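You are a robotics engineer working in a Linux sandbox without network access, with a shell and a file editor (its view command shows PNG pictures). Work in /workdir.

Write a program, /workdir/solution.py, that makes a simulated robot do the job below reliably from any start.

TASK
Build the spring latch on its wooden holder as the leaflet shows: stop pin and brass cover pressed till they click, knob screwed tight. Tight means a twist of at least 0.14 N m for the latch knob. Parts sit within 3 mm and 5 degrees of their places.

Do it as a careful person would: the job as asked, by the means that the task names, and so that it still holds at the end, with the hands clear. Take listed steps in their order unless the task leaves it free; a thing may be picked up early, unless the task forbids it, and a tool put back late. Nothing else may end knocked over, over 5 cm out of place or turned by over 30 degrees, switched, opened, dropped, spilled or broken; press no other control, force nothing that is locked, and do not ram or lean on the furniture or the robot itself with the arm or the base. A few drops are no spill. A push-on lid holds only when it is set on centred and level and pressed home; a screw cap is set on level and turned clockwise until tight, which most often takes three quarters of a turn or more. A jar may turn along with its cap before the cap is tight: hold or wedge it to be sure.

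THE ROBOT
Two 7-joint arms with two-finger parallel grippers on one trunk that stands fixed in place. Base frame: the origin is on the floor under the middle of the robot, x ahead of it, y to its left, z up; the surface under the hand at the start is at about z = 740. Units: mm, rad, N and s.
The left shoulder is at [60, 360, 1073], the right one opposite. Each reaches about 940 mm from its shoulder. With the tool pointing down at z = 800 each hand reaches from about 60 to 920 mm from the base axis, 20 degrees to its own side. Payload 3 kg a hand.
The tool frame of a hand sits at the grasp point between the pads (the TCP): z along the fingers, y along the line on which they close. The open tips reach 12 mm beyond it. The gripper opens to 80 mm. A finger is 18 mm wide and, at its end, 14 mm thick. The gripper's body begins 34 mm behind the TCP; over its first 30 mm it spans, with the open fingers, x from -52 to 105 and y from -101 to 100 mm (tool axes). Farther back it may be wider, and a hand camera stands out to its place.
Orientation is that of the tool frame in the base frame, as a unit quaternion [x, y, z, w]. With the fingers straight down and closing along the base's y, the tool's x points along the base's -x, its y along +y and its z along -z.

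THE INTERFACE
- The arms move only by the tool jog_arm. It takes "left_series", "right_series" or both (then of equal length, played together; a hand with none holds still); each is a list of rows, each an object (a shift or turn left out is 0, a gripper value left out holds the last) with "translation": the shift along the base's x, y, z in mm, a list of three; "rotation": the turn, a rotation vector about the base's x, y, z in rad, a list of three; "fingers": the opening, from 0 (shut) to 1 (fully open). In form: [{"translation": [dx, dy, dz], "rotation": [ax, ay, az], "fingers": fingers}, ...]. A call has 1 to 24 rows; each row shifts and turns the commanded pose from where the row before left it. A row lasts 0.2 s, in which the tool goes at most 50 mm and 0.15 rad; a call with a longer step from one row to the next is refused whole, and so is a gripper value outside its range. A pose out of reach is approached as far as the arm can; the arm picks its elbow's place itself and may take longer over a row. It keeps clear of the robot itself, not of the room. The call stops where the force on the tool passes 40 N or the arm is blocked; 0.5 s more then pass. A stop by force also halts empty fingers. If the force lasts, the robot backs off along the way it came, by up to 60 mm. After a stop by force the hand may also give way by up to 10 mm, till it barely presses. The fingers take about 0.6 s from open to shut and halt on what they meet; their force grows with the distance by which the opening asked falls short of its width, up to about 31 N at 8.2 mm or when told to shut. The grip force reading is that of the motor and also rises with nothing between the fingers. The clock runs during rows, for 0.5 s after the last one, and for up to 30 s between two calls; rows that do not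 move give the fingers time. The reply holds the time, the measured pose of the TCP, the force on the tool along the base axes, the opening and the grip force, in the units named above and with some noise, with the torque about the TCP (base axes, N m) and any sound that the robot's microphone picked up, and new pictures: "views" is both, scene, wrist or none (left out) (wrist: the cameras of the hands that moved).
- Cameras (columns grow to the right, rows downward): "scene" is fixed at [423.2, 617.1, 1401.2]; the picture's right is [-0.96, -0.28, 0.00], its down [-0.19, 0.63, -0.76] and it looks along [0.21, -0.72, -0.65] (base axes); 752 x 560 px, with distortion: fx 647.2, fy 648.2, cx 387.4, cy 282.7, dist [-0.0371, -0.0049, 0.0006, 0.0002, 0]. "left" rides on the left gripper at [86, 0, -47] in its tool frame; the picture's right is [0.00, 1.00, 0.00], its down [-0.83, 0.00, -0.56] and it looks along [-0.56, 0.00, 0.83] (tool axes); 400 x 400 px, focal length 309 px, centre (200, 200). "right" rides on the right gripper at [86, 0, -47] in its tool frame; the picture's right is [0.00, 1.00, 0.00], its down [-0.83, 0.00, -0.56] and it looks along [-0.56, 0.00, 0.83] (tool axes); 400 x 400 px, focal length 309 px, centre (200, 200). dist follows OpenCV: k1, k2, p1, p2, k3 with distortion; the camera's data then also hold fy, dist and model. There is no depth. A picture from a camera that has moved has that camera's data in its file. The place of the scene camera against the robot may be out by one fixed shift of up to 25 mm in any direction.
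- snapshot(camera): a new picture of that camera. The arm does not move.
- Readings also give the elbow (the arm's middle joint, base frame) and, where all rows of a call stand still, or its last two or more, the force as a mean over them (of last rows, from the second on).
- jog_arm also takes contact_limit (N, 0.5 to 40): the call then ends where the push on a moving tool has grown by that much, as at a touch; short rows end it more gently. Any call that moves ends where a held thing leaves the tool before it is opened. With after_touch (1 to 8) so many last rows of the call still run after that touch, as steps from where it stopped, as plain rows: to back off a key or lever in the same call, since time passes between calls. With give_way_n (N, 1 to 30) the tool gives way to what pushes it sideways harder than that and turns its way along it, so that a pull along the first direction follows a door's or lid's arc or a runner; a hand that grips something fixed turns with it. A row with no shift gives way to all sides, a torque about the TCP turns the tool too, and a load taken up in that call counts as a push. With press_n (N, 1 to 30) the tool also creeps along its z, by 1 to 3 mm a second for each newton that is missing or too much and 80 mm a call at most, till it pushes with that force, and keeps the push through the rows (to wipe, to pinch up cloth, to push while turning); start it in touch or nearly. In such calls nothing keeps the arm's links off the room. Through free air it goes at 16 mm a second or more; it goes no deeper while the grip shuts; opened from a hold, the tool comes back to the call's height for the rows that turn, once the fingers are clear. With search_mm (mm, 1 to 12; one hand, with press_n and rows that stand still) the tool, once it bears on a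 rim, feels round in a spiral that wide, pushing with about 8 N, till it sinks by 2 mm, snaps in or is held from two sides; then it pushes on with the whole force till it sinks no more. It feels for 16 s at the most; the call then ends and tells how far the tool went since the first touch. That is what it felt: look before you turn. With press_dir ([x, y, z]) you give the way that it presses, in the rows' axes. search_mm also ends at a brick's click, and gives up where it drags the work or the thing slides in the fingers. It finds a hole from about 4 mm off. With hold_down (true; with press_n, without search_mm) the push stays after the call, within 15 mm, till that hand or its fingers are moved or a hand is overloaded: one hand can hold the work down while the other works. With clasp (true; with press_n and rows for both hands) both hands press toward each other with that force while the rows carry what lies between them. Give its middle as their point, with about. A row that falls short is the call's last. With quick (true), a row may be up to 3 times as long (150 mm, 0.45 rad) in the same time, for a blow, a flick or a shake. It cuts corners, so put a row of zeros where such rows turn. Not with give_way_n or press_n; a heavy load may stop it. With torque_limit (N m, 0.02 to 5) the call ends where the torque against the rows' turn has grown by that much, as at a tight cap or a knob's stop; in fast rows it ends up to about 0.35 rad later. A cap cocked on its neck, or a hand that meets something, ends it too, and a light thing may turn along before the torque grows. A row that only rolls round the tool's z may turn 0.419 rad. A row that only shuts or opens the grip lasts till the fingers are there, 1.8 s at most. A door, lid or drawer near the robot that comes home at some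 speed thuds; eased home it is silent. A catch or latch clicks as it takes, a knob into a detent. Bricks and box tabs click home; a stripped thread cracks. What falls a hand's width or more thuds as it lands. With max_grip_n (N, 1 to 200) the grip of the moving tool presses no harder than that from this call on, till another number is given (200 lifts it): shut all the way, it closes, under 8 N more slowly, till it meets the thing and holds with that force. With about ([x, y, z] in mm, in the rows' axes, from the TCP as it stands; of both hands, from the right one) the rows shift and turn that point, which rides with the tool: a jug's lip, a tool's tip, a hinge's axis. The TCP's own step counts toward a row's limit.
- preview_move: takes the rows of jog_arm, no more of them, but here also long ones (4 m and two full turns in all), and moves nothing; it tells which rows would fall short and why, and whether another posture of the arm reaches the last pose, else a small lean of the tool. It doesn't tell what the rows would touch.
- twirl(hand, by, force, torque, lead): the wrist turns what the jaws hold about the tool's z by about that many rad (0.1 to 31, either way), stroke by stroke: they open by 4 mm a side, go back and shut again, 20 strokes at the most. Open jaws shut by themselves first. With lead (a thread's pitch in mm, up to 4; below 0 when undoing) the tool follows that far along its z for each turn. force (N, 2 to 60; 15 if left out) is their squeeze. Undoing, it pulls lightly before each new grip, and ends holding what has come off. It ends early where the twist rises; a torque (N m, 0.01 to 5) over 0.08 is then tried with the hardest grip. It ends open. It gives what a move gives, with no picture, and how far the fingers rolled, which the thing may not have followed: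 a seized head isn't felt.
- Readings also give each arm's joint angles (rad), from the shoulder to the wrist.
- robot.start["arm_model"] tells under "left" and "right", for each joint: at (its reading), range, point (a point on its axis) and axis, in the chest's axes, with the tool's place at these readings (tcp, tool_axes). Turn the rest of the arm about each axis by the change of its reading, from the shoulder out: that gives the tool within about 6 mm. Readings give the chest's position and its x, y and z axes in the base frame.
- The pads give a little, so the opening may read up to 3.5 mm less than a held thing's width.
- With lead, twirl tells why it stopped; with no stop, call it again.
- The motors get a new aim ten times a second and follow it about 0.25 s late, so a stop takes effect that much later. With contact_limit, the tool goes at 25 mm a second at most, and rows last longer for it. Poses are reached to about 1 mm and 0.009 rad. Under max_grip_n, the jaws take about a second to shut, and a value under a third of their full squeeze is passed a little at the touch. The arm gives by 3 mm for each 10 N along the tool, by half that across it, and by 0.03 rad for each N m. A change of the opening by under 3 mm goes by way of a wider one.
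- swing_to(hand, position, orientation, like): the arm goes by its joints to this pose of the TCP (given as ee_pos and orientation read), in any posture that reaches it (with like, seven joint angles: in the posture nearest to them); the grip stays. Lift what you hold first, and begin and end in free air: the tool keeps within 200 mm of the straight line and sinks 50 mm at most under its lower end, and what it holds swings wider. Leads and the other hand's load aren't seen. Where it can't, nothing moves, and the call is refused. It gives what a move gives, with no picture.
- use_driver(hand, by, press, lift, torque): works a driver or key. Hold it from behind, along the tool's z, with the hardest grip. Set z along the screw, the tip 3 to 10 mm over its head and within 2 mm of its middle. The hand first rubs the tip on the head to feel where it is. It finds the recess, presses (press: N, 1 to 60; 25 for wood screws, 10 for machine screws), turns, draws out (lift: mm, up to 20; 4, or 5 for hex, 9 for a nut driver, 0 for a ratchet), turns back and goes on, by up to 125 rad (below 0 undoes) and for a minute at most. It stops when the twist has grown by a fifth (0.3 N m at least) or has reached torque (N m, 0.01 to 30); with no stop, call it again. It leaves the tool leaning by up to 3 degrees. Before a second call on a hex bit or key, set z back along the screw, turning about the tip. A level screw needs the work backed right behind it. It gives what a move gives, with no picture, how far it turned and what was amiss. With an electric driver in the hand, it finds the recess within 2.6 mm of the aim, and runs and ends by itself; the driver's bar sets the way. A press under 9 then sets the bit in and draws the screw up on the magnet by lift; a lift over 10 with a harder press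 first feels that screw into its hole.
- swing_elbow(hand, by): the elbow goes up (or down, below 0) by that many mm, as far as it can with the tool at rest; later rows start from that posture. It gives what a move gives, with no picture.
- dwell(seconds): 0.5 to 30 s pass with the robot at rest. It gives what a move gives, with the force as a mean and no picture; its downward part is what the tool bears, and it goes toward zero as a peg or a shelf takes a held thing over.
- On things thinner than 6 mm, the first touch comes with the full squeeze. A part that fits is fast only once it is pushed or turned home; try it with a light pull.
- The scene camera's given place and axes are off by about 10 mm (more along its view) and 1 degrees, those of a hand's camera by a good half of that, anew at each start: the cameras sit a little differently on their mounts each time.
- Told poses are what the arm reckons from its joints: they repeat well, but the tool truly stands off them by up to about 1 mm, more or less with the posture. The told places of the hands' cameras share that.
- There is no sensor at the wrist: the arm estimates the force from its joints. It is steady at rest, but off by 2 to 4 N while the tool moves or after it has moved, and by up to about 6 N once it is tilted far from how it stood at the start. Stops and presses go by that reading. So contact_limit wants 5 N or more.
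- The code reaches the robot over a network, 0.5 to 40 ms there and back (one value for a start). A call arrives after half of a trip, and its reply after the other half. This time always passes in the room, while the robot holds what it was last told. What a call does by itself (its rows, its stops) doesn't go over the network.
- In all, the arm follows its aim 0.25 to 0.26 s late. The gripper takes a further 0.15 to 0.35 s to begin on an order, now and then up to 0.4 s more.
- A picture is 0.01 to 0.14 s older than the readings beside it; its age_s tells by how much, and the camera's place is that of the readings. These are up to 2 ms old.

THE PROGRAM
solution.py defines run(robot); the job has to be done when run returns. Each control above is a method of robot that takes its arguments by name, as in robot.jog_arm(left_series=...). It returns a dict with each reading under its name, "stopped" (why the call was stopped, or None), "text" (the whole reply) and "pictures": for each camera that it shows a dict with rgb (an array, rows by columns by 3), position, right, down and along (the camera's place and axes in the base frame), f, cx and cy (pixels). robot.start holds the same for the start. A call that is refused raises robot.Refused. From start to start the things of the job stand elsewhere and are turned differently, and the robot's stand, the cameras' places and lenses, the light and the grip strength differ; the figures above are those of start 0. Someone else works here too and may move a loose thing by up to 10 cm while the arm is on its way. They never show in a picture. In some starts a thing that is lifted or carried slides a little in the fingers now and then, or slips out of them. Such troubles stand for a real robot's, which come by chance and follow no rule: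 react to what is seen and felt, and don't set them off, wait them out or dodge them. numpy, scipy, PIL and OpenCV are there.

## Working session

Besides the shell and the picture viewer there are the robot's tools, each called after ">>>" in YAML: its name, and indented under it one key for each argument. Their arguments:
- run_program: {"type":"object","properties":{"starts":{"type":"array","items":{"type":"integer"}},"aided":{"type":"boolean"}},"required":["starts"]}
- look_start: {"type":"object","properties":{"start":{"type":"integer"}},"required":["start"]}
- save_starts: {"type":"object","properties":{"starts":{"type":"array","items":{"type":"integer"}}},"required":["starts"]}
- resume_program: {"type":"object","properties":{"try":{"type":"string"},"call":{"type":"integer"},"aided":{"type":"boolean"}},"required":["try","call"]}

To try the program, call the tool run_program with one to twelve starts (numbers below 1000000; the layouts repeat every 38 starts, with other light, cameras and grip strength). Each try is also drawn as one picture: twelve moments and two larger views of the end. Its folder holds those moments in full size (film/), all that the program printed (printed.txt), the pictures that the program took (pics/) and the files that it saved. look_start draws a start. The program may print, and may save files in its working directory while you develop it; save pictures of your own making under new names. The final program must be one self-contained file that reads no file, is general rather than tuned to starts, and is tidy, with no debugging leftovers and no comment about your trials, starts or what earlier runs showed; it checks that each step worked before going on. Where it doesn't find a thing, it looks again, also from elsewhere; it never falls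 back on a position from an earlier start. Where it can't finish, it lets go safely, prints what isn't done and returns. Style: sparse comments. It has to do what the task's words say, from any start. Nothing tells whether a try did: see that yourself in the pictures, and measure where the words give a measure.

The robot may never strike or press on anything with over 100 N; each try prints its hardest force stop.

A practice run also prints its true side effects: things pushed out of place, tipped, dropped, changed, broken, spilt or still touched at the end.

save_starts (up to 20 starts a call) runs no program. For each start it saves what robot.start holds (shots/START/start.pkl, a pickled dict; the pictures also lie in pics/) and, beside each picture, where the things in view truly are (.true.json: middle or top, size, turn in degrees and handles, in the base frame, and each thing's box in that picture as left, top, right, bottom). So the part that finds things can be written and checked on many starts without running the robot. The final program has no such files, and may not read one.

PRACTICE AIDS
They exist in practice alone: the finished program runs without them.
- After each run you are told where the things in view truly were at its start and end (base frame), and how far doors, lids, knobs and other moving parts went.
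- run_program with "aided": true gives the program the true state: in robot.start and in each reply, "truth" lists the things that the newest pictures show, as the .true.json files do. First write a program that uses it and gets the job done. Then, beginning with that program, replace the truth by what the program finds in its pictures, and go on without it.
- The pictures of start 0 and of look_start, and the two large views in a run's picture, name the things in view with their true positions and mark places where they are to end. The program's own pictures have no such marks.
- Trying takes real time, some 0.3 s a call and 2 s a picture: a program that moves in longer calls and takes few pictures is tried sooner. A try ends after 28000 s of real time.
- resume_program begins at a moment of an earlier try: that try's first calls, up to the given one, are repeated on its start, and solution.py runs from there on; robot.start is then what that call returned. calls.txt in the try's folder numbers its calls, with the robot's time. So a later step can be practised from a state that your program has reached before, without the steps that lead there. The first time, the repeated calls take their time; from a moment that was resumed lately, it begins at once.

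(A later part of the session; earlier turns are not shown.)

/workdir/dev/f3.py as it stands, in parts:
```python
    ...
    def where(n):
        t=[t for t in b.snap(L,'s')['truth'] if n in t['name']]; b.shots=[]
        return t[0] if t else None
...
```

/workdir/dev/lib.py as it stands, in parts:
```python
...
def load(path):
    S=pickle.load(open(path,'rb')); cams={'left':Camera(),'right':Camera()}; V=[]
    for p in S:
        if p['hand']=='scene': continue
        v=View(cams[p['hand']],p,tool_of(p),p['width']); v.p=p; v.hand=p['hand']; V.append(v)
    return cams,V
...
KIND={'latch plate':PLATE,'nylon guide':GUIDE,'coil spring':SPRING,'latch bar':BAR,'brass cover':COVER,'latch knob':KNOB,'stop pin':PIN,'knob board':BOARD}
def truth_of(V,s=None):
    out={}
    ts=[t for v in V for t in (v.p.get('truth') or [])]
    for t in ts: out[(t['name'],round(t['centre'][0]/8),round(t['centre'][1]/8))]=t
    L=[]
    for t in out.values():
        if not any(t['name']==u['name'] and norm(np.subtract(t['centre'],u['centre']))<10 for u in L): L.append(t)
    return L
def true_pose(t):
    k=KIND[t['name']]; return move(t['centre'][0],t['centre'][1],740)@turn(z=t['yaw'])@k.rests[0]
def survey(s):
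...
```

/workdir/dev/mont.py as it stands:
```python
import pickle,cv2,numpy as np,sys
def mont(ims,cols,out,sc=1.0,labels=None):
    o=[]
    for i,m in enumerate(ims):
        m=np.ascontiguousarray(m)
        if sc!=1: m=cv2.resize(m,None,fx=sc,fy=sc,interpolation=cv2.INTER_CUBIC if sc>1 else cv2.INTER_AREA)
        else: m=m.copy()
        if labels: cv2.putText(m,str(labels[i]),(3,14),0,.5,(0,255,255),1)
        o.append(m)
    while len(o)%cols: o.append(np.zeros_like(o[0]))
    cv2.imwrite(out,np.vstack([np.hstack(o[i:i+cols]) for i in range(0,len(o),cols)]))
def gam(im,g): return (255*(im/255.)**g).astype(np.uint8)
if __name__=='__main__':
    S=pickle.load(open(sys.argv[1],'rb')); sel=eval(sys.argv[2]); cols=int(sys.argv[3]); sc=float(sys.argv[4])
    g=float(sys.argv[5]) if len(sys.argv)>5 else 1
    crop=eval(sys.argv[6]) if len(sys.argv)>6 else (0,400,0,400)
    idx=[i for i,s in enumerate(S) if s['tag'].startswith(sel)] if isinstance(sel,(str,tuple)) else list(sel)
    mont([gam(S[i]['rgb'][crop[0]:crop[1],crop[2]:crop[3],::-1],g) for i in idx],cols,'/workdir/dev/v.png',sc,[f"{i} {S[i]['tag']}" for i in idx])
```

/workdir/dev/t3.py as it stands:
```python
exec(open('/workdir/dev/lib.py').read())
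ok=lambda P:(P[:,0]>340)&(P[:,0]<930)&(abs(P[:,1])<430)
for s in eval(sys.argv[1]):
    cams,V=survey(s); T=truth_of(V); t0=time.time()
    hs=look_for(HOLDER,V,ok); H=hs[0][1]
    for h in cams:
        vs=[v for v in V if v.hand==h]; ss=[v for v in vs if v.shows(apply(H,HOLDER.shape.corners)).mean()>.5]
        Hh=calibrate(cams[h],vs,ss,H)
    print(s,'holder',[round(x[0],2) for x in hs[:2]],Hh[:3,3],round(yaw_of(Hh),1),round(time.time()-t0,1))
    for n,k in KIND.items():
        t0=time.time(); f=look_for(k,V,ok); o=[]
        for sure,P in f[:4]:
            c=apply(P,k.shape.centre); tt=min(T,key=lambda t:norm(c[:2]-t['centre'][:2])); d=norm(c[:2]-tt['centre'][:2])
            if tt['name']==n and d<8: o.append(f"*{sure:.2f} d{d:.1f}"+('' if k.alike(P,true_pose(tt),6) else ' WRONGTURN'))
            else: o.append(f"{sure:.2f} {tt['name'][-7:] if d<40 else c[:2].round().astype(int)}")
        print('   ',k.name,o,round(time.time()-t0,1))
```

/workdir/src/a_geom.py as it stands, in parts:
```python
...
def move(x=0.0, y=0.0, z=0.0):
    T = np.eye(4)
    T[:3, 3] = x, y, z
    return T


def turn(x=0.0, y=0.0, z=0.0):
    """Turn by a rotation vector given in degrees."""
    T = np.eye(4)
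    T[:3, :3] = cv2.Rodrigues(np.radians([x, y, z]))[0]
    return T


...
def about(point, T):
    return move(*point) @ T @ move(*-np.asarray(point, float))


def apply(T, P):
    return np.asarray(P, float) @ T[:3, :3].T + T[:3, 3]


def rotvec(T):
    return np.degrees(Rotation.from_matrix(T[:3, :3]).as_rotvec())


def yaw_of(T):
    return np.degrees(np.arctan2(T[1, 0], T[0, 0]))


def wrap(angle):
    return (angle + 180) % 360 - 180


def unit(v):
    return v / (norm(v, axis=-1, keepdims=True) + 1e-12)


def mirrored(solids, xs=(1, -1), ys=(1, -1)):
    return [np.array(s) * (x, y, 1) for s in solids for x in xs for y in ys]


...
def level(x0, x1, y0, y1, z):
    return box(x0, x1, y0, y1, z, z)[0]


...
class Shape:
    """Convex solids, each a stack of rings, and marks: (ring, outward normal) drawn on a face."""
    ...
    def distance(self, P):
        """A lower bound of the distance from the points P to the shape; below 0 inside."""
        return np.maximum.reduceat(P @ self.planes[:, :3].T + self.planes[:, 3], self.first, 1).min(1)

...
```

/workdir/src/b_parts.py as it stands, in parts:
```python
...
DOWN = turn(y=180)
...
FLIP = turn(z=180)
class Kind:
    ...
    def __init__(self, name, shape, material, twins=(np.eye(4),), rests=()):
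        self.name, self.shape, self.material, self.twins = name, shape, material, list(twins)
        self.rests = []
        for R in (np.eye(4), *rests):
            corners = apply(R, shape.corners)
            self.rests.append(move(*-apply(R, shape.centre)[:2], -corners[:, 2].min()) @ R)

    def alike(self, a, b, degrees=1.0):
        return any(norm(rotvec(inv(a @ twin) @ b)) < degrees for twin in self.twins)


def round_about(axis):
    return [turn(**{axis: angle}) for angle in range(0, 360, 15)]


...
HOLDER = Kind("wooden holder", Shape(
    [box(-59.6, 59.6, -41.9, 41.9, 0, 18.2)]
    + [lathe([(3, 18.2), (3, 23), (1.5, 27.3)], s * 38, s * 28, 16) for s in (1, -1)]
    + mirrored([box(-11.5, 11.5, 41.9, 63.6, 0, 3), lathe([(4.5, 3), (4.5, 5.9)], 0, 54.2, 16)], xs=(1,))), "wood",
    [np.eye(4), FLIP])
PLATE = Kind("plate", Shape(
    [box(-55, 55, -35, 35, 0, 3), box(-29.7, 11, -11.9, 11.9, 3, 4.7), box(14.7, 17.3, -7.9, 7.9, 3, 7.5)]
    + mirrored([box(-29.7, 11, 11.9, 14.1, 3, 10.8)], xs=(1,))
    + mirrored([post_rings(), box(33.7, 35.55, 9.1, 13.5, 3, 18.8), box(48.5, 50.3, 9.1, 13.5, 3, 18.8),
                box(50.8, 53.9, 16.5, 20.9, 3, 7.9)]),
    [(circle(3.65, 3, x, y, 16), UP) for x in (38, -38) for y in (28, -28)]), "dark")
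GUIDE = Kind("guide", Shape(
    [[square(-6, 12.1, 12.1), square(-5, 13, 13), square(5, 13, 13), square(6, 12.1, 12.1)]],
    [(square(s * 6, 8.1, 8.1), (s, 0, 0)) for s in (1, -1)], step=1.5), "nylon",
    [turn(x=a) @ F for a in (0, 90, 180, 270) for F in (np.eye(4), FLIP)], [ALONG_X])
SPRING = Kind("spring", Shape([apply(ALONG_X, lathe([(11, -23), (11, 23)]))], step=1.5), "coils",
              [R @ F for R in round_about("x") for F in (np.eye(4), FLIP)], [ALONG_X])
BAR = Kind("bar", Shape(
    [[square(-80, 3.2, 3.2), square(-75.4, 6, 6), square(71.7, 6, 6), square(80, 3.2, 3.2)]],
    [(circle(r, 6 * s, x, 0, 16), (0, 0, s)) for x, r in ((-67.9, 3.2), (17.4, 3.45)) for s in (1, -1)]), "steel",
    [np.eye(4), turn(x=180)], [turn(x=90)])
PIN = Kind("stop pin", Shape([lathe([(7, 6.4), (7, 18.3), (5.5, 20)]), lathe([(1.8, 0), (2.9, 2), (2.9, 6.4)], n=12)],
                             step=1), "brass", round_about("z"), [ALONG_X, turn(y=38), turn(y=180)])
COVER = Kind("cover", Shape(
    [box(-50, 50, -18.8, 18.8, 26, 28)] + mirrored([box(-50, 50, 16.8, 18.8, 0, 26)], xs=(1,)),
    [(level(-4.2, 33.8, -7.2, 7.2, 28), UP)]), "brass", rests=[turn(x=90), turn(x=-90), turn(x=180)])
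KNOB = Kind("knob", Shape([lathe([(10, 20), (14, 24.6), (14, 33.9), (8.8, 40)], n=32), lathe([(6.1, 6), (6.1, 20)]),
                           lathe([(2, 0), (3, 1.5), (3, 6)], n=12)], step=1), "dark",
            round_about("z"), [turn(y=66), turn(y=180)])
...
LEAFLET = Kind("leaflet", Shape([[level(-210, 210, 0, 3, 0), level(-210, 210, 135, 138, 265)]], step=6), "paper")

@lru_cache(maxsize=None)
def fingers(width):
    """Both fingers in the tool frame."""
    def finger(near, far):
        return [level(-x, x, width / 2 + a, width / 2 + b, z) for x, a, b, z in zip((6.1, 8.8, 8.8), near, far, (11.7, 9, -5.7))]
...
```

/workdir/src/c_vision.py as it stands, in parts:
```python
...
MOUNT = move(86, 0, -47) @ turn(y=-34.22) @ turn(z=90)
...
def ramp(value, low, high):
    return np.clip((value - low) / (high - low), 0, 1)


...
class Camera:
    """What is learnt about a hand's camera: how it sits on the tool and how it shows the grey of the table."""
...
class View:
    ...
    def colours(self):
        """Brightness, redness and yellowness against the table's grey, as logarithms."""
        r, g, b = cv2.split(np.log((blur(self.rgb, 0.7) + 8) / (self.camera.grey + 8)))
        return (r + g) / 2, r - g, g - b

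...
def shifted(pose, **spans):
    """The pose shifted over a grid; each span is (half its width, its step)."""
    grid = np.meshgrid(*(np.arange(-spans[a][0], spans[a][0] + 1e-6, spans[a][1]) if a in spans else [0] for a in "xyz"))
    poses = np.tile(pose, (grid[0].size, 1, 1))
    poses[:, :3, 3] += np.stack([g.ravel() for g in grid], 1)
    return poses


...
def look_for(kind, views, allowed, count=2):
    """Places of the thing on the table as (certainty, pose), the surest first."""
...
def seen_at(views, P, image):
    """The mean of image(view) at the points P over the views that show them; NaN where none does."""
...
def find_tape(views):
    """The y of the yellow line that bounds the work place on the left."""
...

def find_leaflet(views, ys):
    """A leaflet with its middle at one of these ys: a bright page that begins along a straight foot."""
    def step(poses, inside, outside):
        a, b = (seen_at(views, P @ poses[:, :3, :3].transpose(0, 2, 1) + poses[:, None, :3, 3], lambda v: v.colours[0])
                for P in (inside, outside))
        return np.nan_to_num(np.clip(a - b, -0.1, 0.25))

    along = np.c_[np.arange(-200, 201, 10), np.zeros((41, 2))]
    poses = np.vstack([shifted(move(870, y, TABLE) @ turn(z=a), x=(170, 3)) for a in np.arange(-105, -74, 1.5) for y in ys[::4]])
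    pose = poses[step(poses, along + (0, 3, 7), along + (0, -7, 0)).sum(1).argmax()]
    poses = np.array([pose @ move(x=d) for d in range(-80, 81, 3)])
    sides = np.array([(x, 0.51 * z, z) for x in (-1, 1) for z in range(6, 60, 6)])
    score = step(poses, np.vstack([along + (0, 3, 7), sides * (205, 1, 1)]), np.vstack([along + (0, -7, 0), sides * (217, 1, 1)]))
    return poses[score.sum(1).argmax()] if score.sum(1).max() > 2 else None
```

View /workdir/dev/v.png

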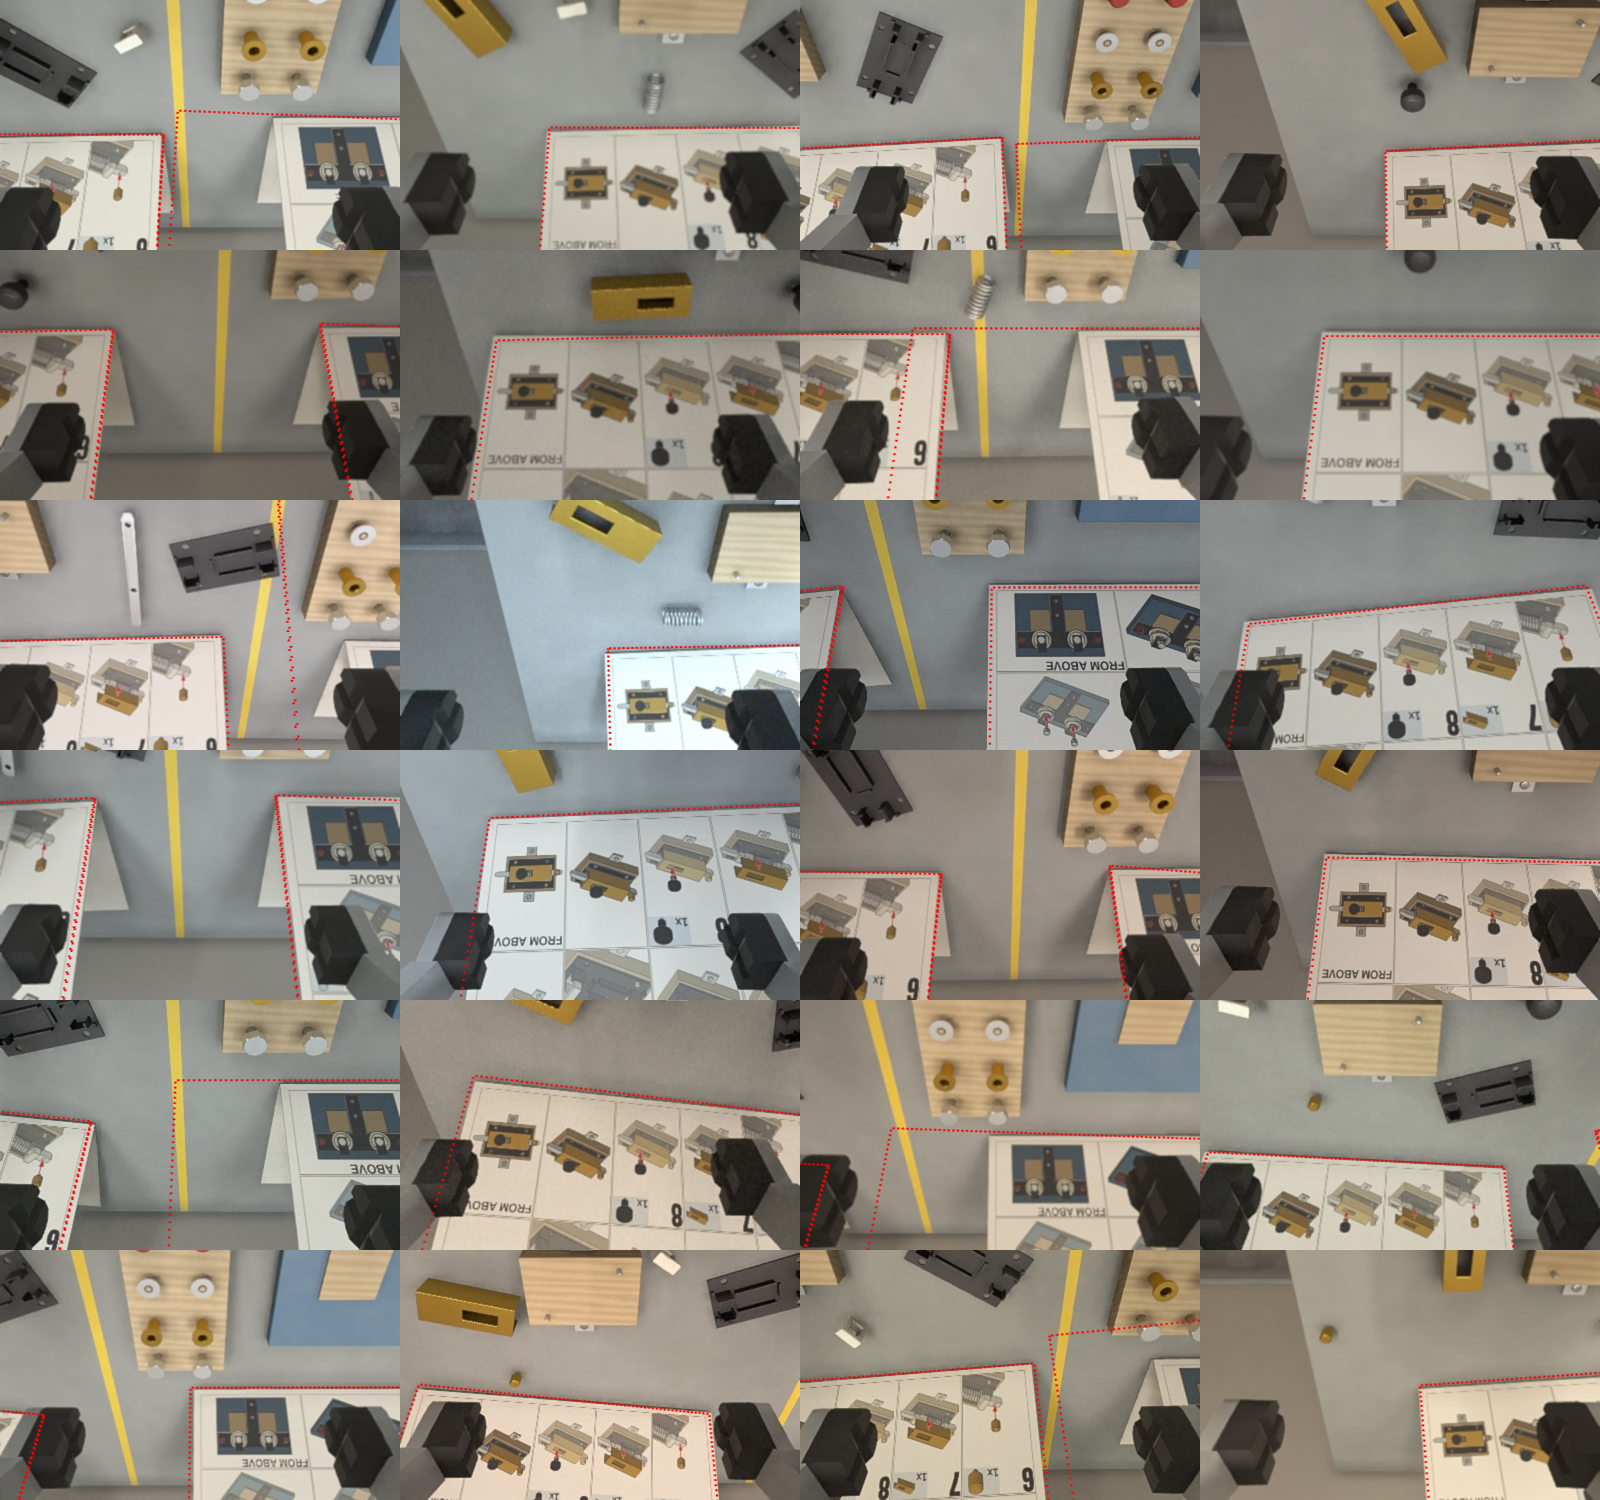

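```bash
cd /workdir; python3 - <<'EOF'
s=open('src/c_vision.py').read()
i=s.index('def find_leaflet')
s=s[:i]+'''def find_leaflet(views, tape):
    """The leaflet: a bright page that begins along a straight foot, to the right of the tape."""
    def best(poses, inside, outside):
        a, b = (seen_at(views, P @ poses[:, :3, :3].transpose(0, 2, 1) + poses[:, None, :3, 3], lambda v: v.colours[0])
                for P in (inside, outside))
        return poses[np.nan_to_num(np.clip(a - b, -0.1, 0.25)).sum(1).argmax()]

    foot = np.c_[np.arange(-200, 201, 10), np.zeros((41, 2))]
    sides = np.array([(x, 0.51 * z, z) for x in (-1, 1) for z in range(6, 60, 6)])
    pose = best(np.vstack([shifted(move(870, tape - y, TABLE) @ turn(z=a), x=(170, 3))
                           for a in np.arange(-105, -74, 1.5) for y in range(200, 460, 40)]), foot + (0, 3, 7), foot - (0, 7, 0))
    return best(np.array([pose @ move(x, y) @ turn(z=a) for x in range(-81, 82, 3) for y in range(-12, 5, 2) for a in (-2, -1, 0, 1, 2)]),
                np.vstack([foot + (0, 2, 5), sides * (206, 1, 1)]), np.vstack([foot - (0, 3, 0), sides * (215, 1, 1)]))
'''
open('src/c_vision.py','w').write(s)

s=open('src/b_parts.py').read()
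s=s.replace('''        self.rests = []
''','''        self.rests, self.grips = [], []
''')
s=s.replace('''

def round_about''','''
    def hold(self, spot, width, leans, across=0, cost=0.0, depths=(0, 4, 7.5)):
        """Adds grips (cost, tool in the thing's frame, width) on a spot, closing along y turned by across degrees."""
        sides = (0,) if self.alike(np.eye(4), FLIP) else (0, 180)
        for side, lean, depth, edge in itertools.product(sides, leans, depths, (0, 4.5, -4.5)):
            if lean or not edge:
                tool = move(*spot) @ turn(z=across + side) @ DOWN @ turn(y=lean) @ move(edge, 0, -depth)
                self.grips.append((cost + 0.1 * depth + 0.1 * abs(edge), tool, width))


def round_about''')
s=s.replace('''

@lru_cache(maxsize=None)
def fingers''','''
LEANS = (0, 12, -12, 22, -22, 32, -32)
STEEP = LEANS + (40, -40, 45, -45, 90, -90)
PLATE.hold((-2, 0, 8.3), 28.3, LEANS, depths=(7.5, 9))
GUIDE.hold((0, 0, 8.5), 25.5, STEEP, depths=(4, 7.5))
GUIDE.hold((0, 0, 8.5), 11.7, LEANS, across=90, cost=0.6, depths=(7.5,))
SPRING.hold((0, 0, 0), 21.6, STEEP)
SPRING.hold((0, 0, 0), 45.5, STEEP, across=90, cost=3)
for x, cost in ((60, 0), (0, 1), (30, 1.5), (-30, 1.5), (-60, 2)):
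    BAR.hold((x, 0, 0), 11.8, LEANS, cost=cost, depths=(7.5, 9))
for x in (0, 18, -18, 36, -36):
    COVER.hold((x, 0, 20), 37.5, LEANS, cost=abs(x) / 18)
PIN.hold((0, 0, 13), 13.7, STEEP)
KNOB.hold((0, 0, 29.3), 27.6, STEEP[:-2] + (66, -66))


@lru_cache(maxsize=None)
def hand(width):
    """The room that the gripper takes up, in the tool frame."""
    w = width / 2
    finger = [box(-8.8, 8.8, w, w + 14.3, -6, 12.3),
              [level(-9, 9, w + a, w + b, z) for a, b, z in ((8, 15, -6), (12, 27, -21), (12, 27, -36))]]
    return Shape(mirrored(finger, xs=(1,)) + [box(-33, 33, -101, 101, -110, -35), box(-53, 0, -50, 50, -200, -43),
                                               box(0, 99, -45, 45, -120, -48), box(0, 53, -50, 50, -200, -120)], step=4)


@lru_cache(maxsize=None)
def fingers''')
open('src/b_parts.py','w').write(s)
EOF
cat > src/d_arm.py <<'EOF'


# ---------------------------------------------------------------- moving

STILL = {"translation": [0, 0, 0]}


class Setback(Exception):
    """A step went wrong in a way that a new look and another try may mend."""


class Stuck(Exception):
    """The job can't be finished."""


def lean_of(T):
    """The turn (degrees) that takes straight down onto the tool's z."""
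    return unit(np.cross((0, 0, -1), T[:3, 2])) * np.degrees(np.arccos(np.clip(-T[2, 2], -1, 1)))


def rows_between(poses):
    return [{"translation": (b[:3, 3] - a[:3, 3]).tolist(), "rotation": np.radians(rotvec(b @ inv(a))).tolist()}
            for a, b in zip(poses, poses[1:])]


def divide(poses, mm, degrees):
    """The same way in steps that are no longer than this."""
    steps = [poses[0]]
    for a, b in zip(poses, poses[1:]):
        shift, rotation = b[:3, 3] - a[:3, 3], rotvec(b @ inv(a))
        n = max(1, int(np.ceil(max(norm(shift) / mm, norm(rotation) / degrees))))
        steps += [move(*shift * k / n) @ about(a[:3, 3], turn(*rotation * k / n)) @ a for k in range(1, n + 1)]
    return steps


class Arm:
    def __init__(self, robot, side, readings):
        self.robot, self.side, self.readings = robot, side, readings
        self.sign = 1 if side == "left" else -1
        self.shoulder = np.add(robot.start["chest position"], robot.start["arm_model"][side]["point"][0])
        self.camera = Camera()
        self.load = self.in_hand = self.grip_width = None

    @property
    def pose(self):
        T = move(*self.readings[self.side + "_ee_pos"])
        T[:3, :3] = Rotation.from_quat(self.readings[self.side + "_orientation"]).as_matrix()
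        return T

    @property
    def width(self):
        return self.readings[self.side + "_width"]

    @property
    def force(self):
        return np.array(self.readings[self.side + "_force"])

    def wrist(self, T):
        """For tool poses: about where the wrist's middle is, and the last joint's angle in degrees."""
        z = T[..., :3, 2]
        inward = unit((self.shoulder - T[..., :3, 3]) * (1, 1, 0))
        inward = unit(inward - z * (inward * z).sum(-1, keepdims=True))
        across = np.cross(z, inward)
        offset = unit(inward + 0.8 * across * across[..., 2:])
        angle = -self.sign * np.degrees(np.arctan2((np.cross(offset, T[..., :3, 0]) * z).sum(-1), (offset * T[..., :3, 0]).sum(-1)))
        return T[..., :3, 3] - 207 * z + 88 * offset, wrap(angle + 45) - 45

    def strain(self, T):
        """How awkward tool poses are for this arm; infinite where they are out of reach."""
        wrist, angle = self.wrist(T)
        span = norm(wrist - self.shoulder, axis=-1)
        lean = np.degrees(np.arccos(np.clip(-T[..., 2, 2], -1, 1)))
        cost = lean / 15 + abs(angle + 20) / 300 + 1.5 * ramp(span, 680, 714) + span / 1000 + ramp(abs(angle + 45), 135, 160)
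        return np.where((span < 714) & (abs(angle + 45) < 160) & (lean < 54), cost, np.inf)

    def heading(self, T, angle):
        """The tool's yaw, with as many full turns as suit that angle of the last joint."""
        yaw = yaw_of(turn(*-lean_of(T)) @ T @ DOWN)
        near = np.degrees(np.arctan2(*(T[:3, 3] - self.shoulder)[1::-1])) + self.sign * angle
        return near + wrap(yaw - near)

    def sweep(self, a, b):
        """Poses from a to b that turn the wrist the way round that its last joint allows."""
        ends = np.array([np.r_[T[:3, 3], lean_of(T), self.heading(T, self.wrist(T)[1])] for T in (a, b)])
        change = ends[1] - ends[0]
        n = 1 + int(max(norm(change[:3]) / 130, norm(change[3:6]) / 25, abs(change[6]) / 40))
        return [move(*s[:3]) @ turn(*s[3:6]) @ turn(z=s[6]) @ DOWN for s in np.linspace(*ends, n + 1)]

    def reaches(self, poses):
        poses = [self.pose] + list(poses)
        keep = np.unique(np.linspace(0, len(poses) - 1, 25).round().astype(int))
        try:
            reply = self.robot.preview_move(**{self.side + "_series": rows_between([poses[k] for k in keep])})
        except self.robot.Refused:
            return False
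        return "fall short" not in reply["text"]

    def note(self, reply):
        self.readings.update(reply)
        if self.load and self.width < self.grip_width - 3:
            self.load, lost = None, self.load
            lost.pose, lost.sure = self.pose @ self.in_hand, False
            raise Setback(f"the {lost.kind.name} slipped out of the fingers")
        return reply

    def jog(self, rows, **options):
        for k in range(0, len(rows), 24):
            reply = self.note(self.robot.jog_arm(**{self.side + "_series": rows[k:k + 24]}, **options))
            if reply["stopped"]:
                break
        return reply

    def follow(self, poses, speed=45):
        """Goes through free air, speed mm a row at most."""
        if self.load:
            speed = min(speed, 30)
        reply = self.jog(rows_between(divide([self.pose, *poses], speed, 8)))
        if reply["stopped"]:
            raise Setback(f"the {self.side} arm was stopped on its way")
        if norm(self.pose[:3, 3] - poses[-1][:3, 3]) > 4:
            self.jog(rows_between(divide([self.pose, poses[-1]], speed, 8)))

    def settle(self, target, within=0.25):
        for _ in range(5):
            if norm(self.pose[:2, 3] - target[:2, 3]) < within and norm(rotvec(target @ inv(self.pose))) < 0.5:
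                break
            self.follow([target])

    def feel(self, target, speed=3, limit=7):
        """Goes slowly to the target; tells whether it met something on the way."""
        return bool(self.jog(rows_between(divide([self.pose, target], speed, 2)), contact_limit=limit)["stopped"])

    def press(self, force, rows=4, **options):
        return self.jog([STILL] * rows, press_n=force, press_dir=[0, 0, -1], **options)

    def rise(self, height, speed=20):
        self.follow([move(z=height) @ self.pose], speed)

    def open(self, width):
        self.load = None
        self.jog([{"fingers": min(width / 80, 1)}])

    def shut(self, force=60):
        self.jog([{"fingers": 0}], max_grip_n=force)
        self.jog([STILL])

    def view(self, picture):
        tool = np.eye(4)
        tool[:3, :3] = Rotation.from_matrix(np.array([picture[k] for k in ("right", "down", "along")]).T).as_matrix()
        tool = tool @ inv(MOUNT)
        tool[:3, 3] = self.pose[:3, 3]
        return View(self.camera, picture, tool, self.width)

    def look(self):
        return self.view(self.jog([STILL], views="wrist")["pictures"][self.side])
EOF
cat > src/e_plan.py <<'EOF'


# ---------------------------------------------------------------- planning

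class Thing:
    def __init__(self, kind, pose):
        self.kind, self.shape, self.pose = kind, kind.shape, pose
        self.sure, self.placed = True, False

    @property
    def centre(self):
        return apply(self.pose, self.shape.centre)


def gap(a, pose_a, b, pose_b, enough=15.0):
    """About how far apart two shapes are, up to enough."""
    least = enough
    if norm(apply(pose_a, a.centre) - apply(pose_b, b.centre)) < a.radius + b.radius + enough:
        for one, other, T in ((a, b, inv(pose_b) @ pose_a), (b, a, inv(pose_a) @ pose_b)):
            P = apply(T, one.points)
            P = P[((P > other.corners.min(0) - enough) & (P < other.corners.max(0) + enough)).all(1)]
            least = min(least, other.distance(P).min()) if len(P) else least
    return least


def lowest(shape, T):
    return (shape.corners @ T[..., 2, :3, None])[..., 0].min(-1) + T[..., 2, 3]


class Table:
    """What is known of the things on the table, and the ways among them."""

    def __init__(self):
        self.things, self.walls = [], []

    def obstacles(self, *apart):
        return [(t.shape, t.pose) for t in self.things if t not in apart] + self.walls

    def room(self, arm, tool, width, *apart):
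        """How much the hand and wrist have to spare at this pose."""
        wrist = arm.wrist(tool)[0]
        least = wrist[2] - TABLE - 70
        for shape, pose in self.obstacles(*apart):
            least = min(least, gap(hand(width), tool, shape, pose), shape.distance(apply(inv(pose), [wrist]))[0] - 65)
        return least

    def raised(self, tool, load=None, in_hand=None):
        """The pose straight above from which the hand and its load pass over everything."""
        low = min(lowest(hand(80), tool), lowest(load.shape, tool @ in_hand) if load else np.inf)
        top = max([TABLE + 44] + [apply(t.pose, t.shape.corners)[:, 2].max() for t in self.things if t is not load])
        return move(z=max(0, top + 10 - low)) @ tool

    def route(self, arm, start, end, load=None, in_hand=None):
        """Poses up from start, over the things and down to end; None if the leaflet is in every way."""
        a, b = self.raised(start, load, in_hand), self.raised(end, load, in_hand)
        for pull in (0, 60, 140):
            c, d = (move(*unit((arm.shoulder - T[:3, 3]) * (1, 1, 0)) * pull) @ T for T in (a, b))
            poses = [self.raised(T, load, in_hand) for T in [a] * bool(pull) + arm.sweep(c, d) + [b] * bool(pull)]
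            between = divide(poses, 40, 12)[1:-1]
            if all(gap(shape, T @ offset, *wall) > 4 for T in between for wall in self.walls
                   for shape, offset in [(hand(50), np.eye(4))] + ([(load.shape, in_hand)] if load else [])):
                return poses + [end]
        return None

    def stands(self, arm, thing, pose, grip, width, way=(), taking=True):
        """Tool poses for this grip on the thing at that pose as (cost, tool, opening), the best first."""
        tools = pose @ np.array(thing.kind.twins) @ grip
        cost = arm.strain(tools)
        for offset in way:
            cost = np.maximum(cost, arm.strain(offset @ tools))
        floor = lowest(hand(width + 8), tools) - TABLE
        cost[(floor < 0.6) | (abs(tools[:, 2, 1]) > (0.55 if thing.kind is SPRING else 0.1))] = np.inf
        found = []
        for k in np.argsort(cost)[:np.isfinite(cost).sum()]:
            if len(found) > 2 and cost[k] > found[0][0] + 0.5:
                break
            for extra in (12, 6) if taking else (6,):
                room = min(self.room(arm, offset @ tools[k], width + extra, thing) for offset in (np.eye(4), *way))
                if room > (2.5 if extra > 6 else 0.4):
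                    found.append((cost[k] + (extra < 12 and taking) + ramp(room, 4, 0), tools[k], width + extra))
                    break
            found.sort(key=lambda f: f[0])
        return found

    def plans(self, arms, thing, pose, goal, way=(), upright=False, slack=0.7):
        """Ways to take the thing at pose and set it down at goal: (cost, arm, take, opening, leave, grip, width)."""
        options, twins = [], np.array(thing.kind.twins)
        for arm, (cost, grip, width) in itertools.product(arms, thing.kind.grips):
            if not upright or -grip[2, 2] > 0.999:
                options.append((cost + arm.strain(pose @ twins @ grip).min() + arm.strain(goal @ twins @ grip).min(), cost, arm, grip, width))
        found = []
        for bound, cost, arm, grip, width in sorted(options, key=lambda o: o[0]):
            if not np.isfinite(bound) or found and bound > min(f[0] for f in found) + slack:
                break
            takes = self.stands(arm, thing, pose, grip, width)
            leaves = self.stands(arm, thing, goal, grip, width, way, False) if takes else []
            found += [(cost + a + b, arm, take, opening, leave, grip, width)
                      for (a, take, opening), (b, leave, _) in itertools.product(takes[:3], leaves[:3])]
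        return sorted(found, key=lambda f: f[0])

    def spots(self, thing, rest, keep_out):
        """Free poses for the thing on the table, those with room round them and near the middle first."""
        found = []
        for x, y in itertools.product(np.arange(self.low[0], self.high[0], 25), np.arange(self.low[1], self.high[1], 25)):
            for yaw in range(0, 360, 45):
                pose = move(x, y, TABLE) @ turn(z=yaw) @ rest
                corners = apply(pose, thing.shape.corners)[:, :2]
                if any(thing.kind.alike(rest, turn(z=a) @ rest) for a in range(45, yaw + 1, 45)):
                    break
                if (corners > self.low + 10).all() and (corners < self.high - 10).all():
                    room = min(gap(thing.shape, pose, *o, 45) for o in self.obstacles(thing) + keep_out)
                    if room > 12:
                        found.append((norm([x - 580, y]) / 150 + norm((x, y) - thing.centre[:2]) / 600 - room / 20, pose))
        return [pose for _, pose in sorted(found, key=lambda f: f[0])]
EOF
cat > dev/t5.py <<'EOF'
exec(open('/workdir/dev/lib.py').read())
class Rb: start={'chest position':[0,0,1073],'arm_model':{'left':{'point':[[60,360,0]]},'right':{'point':[[60,-360,0]]}}}
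arms=[Arm(Rb,s,{}) for s in ('left','right')]
for s in eval(sys.argv[1]):
    cams,V=survey(s); T=truth_of(V); tape=find_tape(V); L=find_leaflet(V,tape)
    H=look_for(HOLDER,V,lambda P:(P[:,0]>500)&(P[:,0]<850)&(abs(P[:,1])<250))[0][1]; H=H if yaw_of(H)<0 else H@FLIP
    tb=Table(); tb.walls=[(LEAFLET.shape,L)]; tb.things=[Thing(HOLDER,H)]+[Thing(KIND[t['name']],true_pose(t)) for t in T if t['name'] in KIND]
    print(s,H[:2,3].round(),round(yaw_of(H),1),apply(L,[0,96,0])[:2].round(),[t['centre'] for t in T if t['name']=='leaflet'])
    PL=H@move(z=18.2)
    for k,g in ((PLATE,move()),(GUIDE,move(-42,0,16)),(GUIDE,move(42,0,16)),(SPRING,move(-9.3,0,15.8)),(BAR,move(5.2,0,16)),(PIN,move(-62.7,0,15.6)),(COVER,move(z=3)),(KNOB,move(22.6,0,16))):
        th=next(t for t in tb.things if t.kind is k and not t.placed); t0=time.time()
        way=[move(*H[:3,0]*d) for d in (40,80,135)] if k is BAR else []
        P=tb.plans(arms,th,th.pose,PL@g,way,k is KNOB)
        if not P or P[0][0]>4.2 or time.time()-t0>2:
            print('   ',k.name,th.centre[:2],round(yaw_of(th.pose)),(round(P[0][0],1),P[0][1].side,lean_of(P[0][2])[:2].round(),P[0][3],P[0][6]) if P else None,round(time.time()-t0,1))
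        th.pose=PL@g; th.placed=True
EOF
python3 dev/t5.py "range(12)" | sed 's/np.float64//g; s/array//g'
```

```text
0 [704. -20.] -89.7 [1002.   45.] [[999.0, 43.0, 873.0]]
    spring [835. -35.] 177 None 0.3
    bar [605. -57.] 77 ((5.8), 'right', ([ 0., -0.]), 17.8, 11.8) 0.3
1 [758.  33.] -90.1 [1029.   96.] [[1024.0, 92.0, 873.0]]
    spring [655.  92.] 180 None 4.1
    knob [823. -90.] -79 None 0.0
2 [656.  31.] -89.6 [917. -14.] [[912.0, -13.0, 873.0]]
    spring [502. 244.] -20 None 4.6
    cover [755. -56.] 93 None 1.2
3 [655. -21.] -90.4 [923.  21.] [[916.0, 25.0, 873.0]]
    spring [766. 277.] 160 None 2.5
4 [756.  81.] -89.8 [1021.  126.] [[1018.0, 123.0, 873.0]]
    spring [857.  -1.] -91 None 0.4
    bar [810. 225.] -3 None 0.4
    cover [724. -92.] -120 ((5.6), 'right', ([10., -6.]), 49.5, 37.5) 0.2
5 [ 658. -120.] -89.3 [957. -78.] []
    spring [451.  77.] 3 None 3.7
6 [602. -23.] -90.8 [883. -18.] [[883.0, -13.0, 873.0]]
    guide [628.  50.] 105 ((6.3), 'left', ([12.,  3.]), 31.5, 25.5) 0.5
    spring [553. 175.] 84 None 4.4
7 [709.  26.] -89.6 [969.  12.] [[962.0, 14.0, 873.0]]
    spring [567.  70.] 102 None 3.2
    bar [623. 264.] -80 ((5.8), 'right', ([12.,  2.]), 23.8, 11.8) 0.3
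8 [655. -19.] -90.1 [950. -54.] [[948.0, -51.0, 873.0]]
    plate [736. 143.] 103 ((5.4), 'left', ([-12.,  -3.]), 40.3, 28.3) 0.0
    spring [599. 234.] 116 None 3.9
9 [ 758. -118.] -90.2 [1060. -164.] []
    plate [838.   3.] -72 None 0.0
    spring [694. -39.] 91 None 4.5
10 [ 755. -117.] -89.7 [1048. -155.] []
    plate [763.  77.] 110 None 0.0
    guide [717. -37.] -36 ((5.5), 'right', ([ 7., 10.]), 37.5, 25.5) 0.3
    spring [647. -25.] 26 None 3.0
    stop pin [ 895. -213.] -148 ((7.0), 'right', ([  1., -22.]), 25.7, 13.7) 0.4
11 [705.  79.] -89.7 [992. 143.] [[992.0, 140.0, 873.0]]
    guide [651.  51.] 32 None 0.8
    spring [591.  78.] -93 None 3.6
    bar [495. 316.] 106 ((6.6), 'left', ([12.,  3.]), 23.8, 11.8) 0.3
    stop pin [ 820. -189.] -162 ((4.9), 'right', ([  7., -10.]), 25.7, 13.7) 0.4
```

```bash
cd /workdir; wc -l src/*.py
python3 - <<'EOF'
s=open('src/b_parts.py').read()
s=s.replace("SPRING.hold((0, 0, 0), 21.6, STEEP)","SPRING.hold((0, 0, 0), 21.6, STEEP, depths=(4, 8.5))")
s=s.replace("SPRING.hold((0, 0, 0), 45.5, STEEP, across=90, cost=3)","SPRING.hold((0, 0, 0), 45.5, STEEP, across=90, cost=3, depths=(4, 7.5))")
open('src/b_parts.py','w').write(s)
EOF
python3 dev/t5.py "[0,4,9,11]" | sed 's/np.float64//g; s/array//g'
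```

```text
  169 src/a_geom.py
  107 src/b_parts.py
  361 src/c_vision.py
  155 src/d_arm.py
  114 src/e_plan.py
  906 total
0 [704. -20.] -89.7 [1002.   45.] [[999.0, 43.0, 873.0]]
    spring [835. -35.] 177 ((8.6), 'right', ([ -1., -22.]), 33.6, 21.6) 0.3
    bar [605. -57.] 77 ((5.8), 'right', ([ 0., -0.]), 17.8, 11.8) 0.2
4 [756.  81.] -89.8 [1021.  126.] [[1018.0, 123.0, 873.0]]
    spring [857.  -1.] -91 None 0.3
    bar [810. 225.] -3 None 0.4
    cover [724. -92.] -120 ((5.6), 'right', ([10., -6.]), 49.5, 37.5) 0.2
9 [ 758. -118.] -90.2 [1060. -164.] []
    plate [838.   3.] -72 None 0.0
11 [705.  79.] -89.7 [992. 143.] [[992.0, 140.0, 873.0]]
    guide [651.  51.] 32 None 0.8
    bar [495. 316.] 106 ((6.6), 'left', ([12.,  3.]), 23.8, 11.8) 0.3
    stop pin [ 820. -189.] -162 ((4.9), 'right', ([  7., -10.]), 25.7, 13.7) 0.3
```

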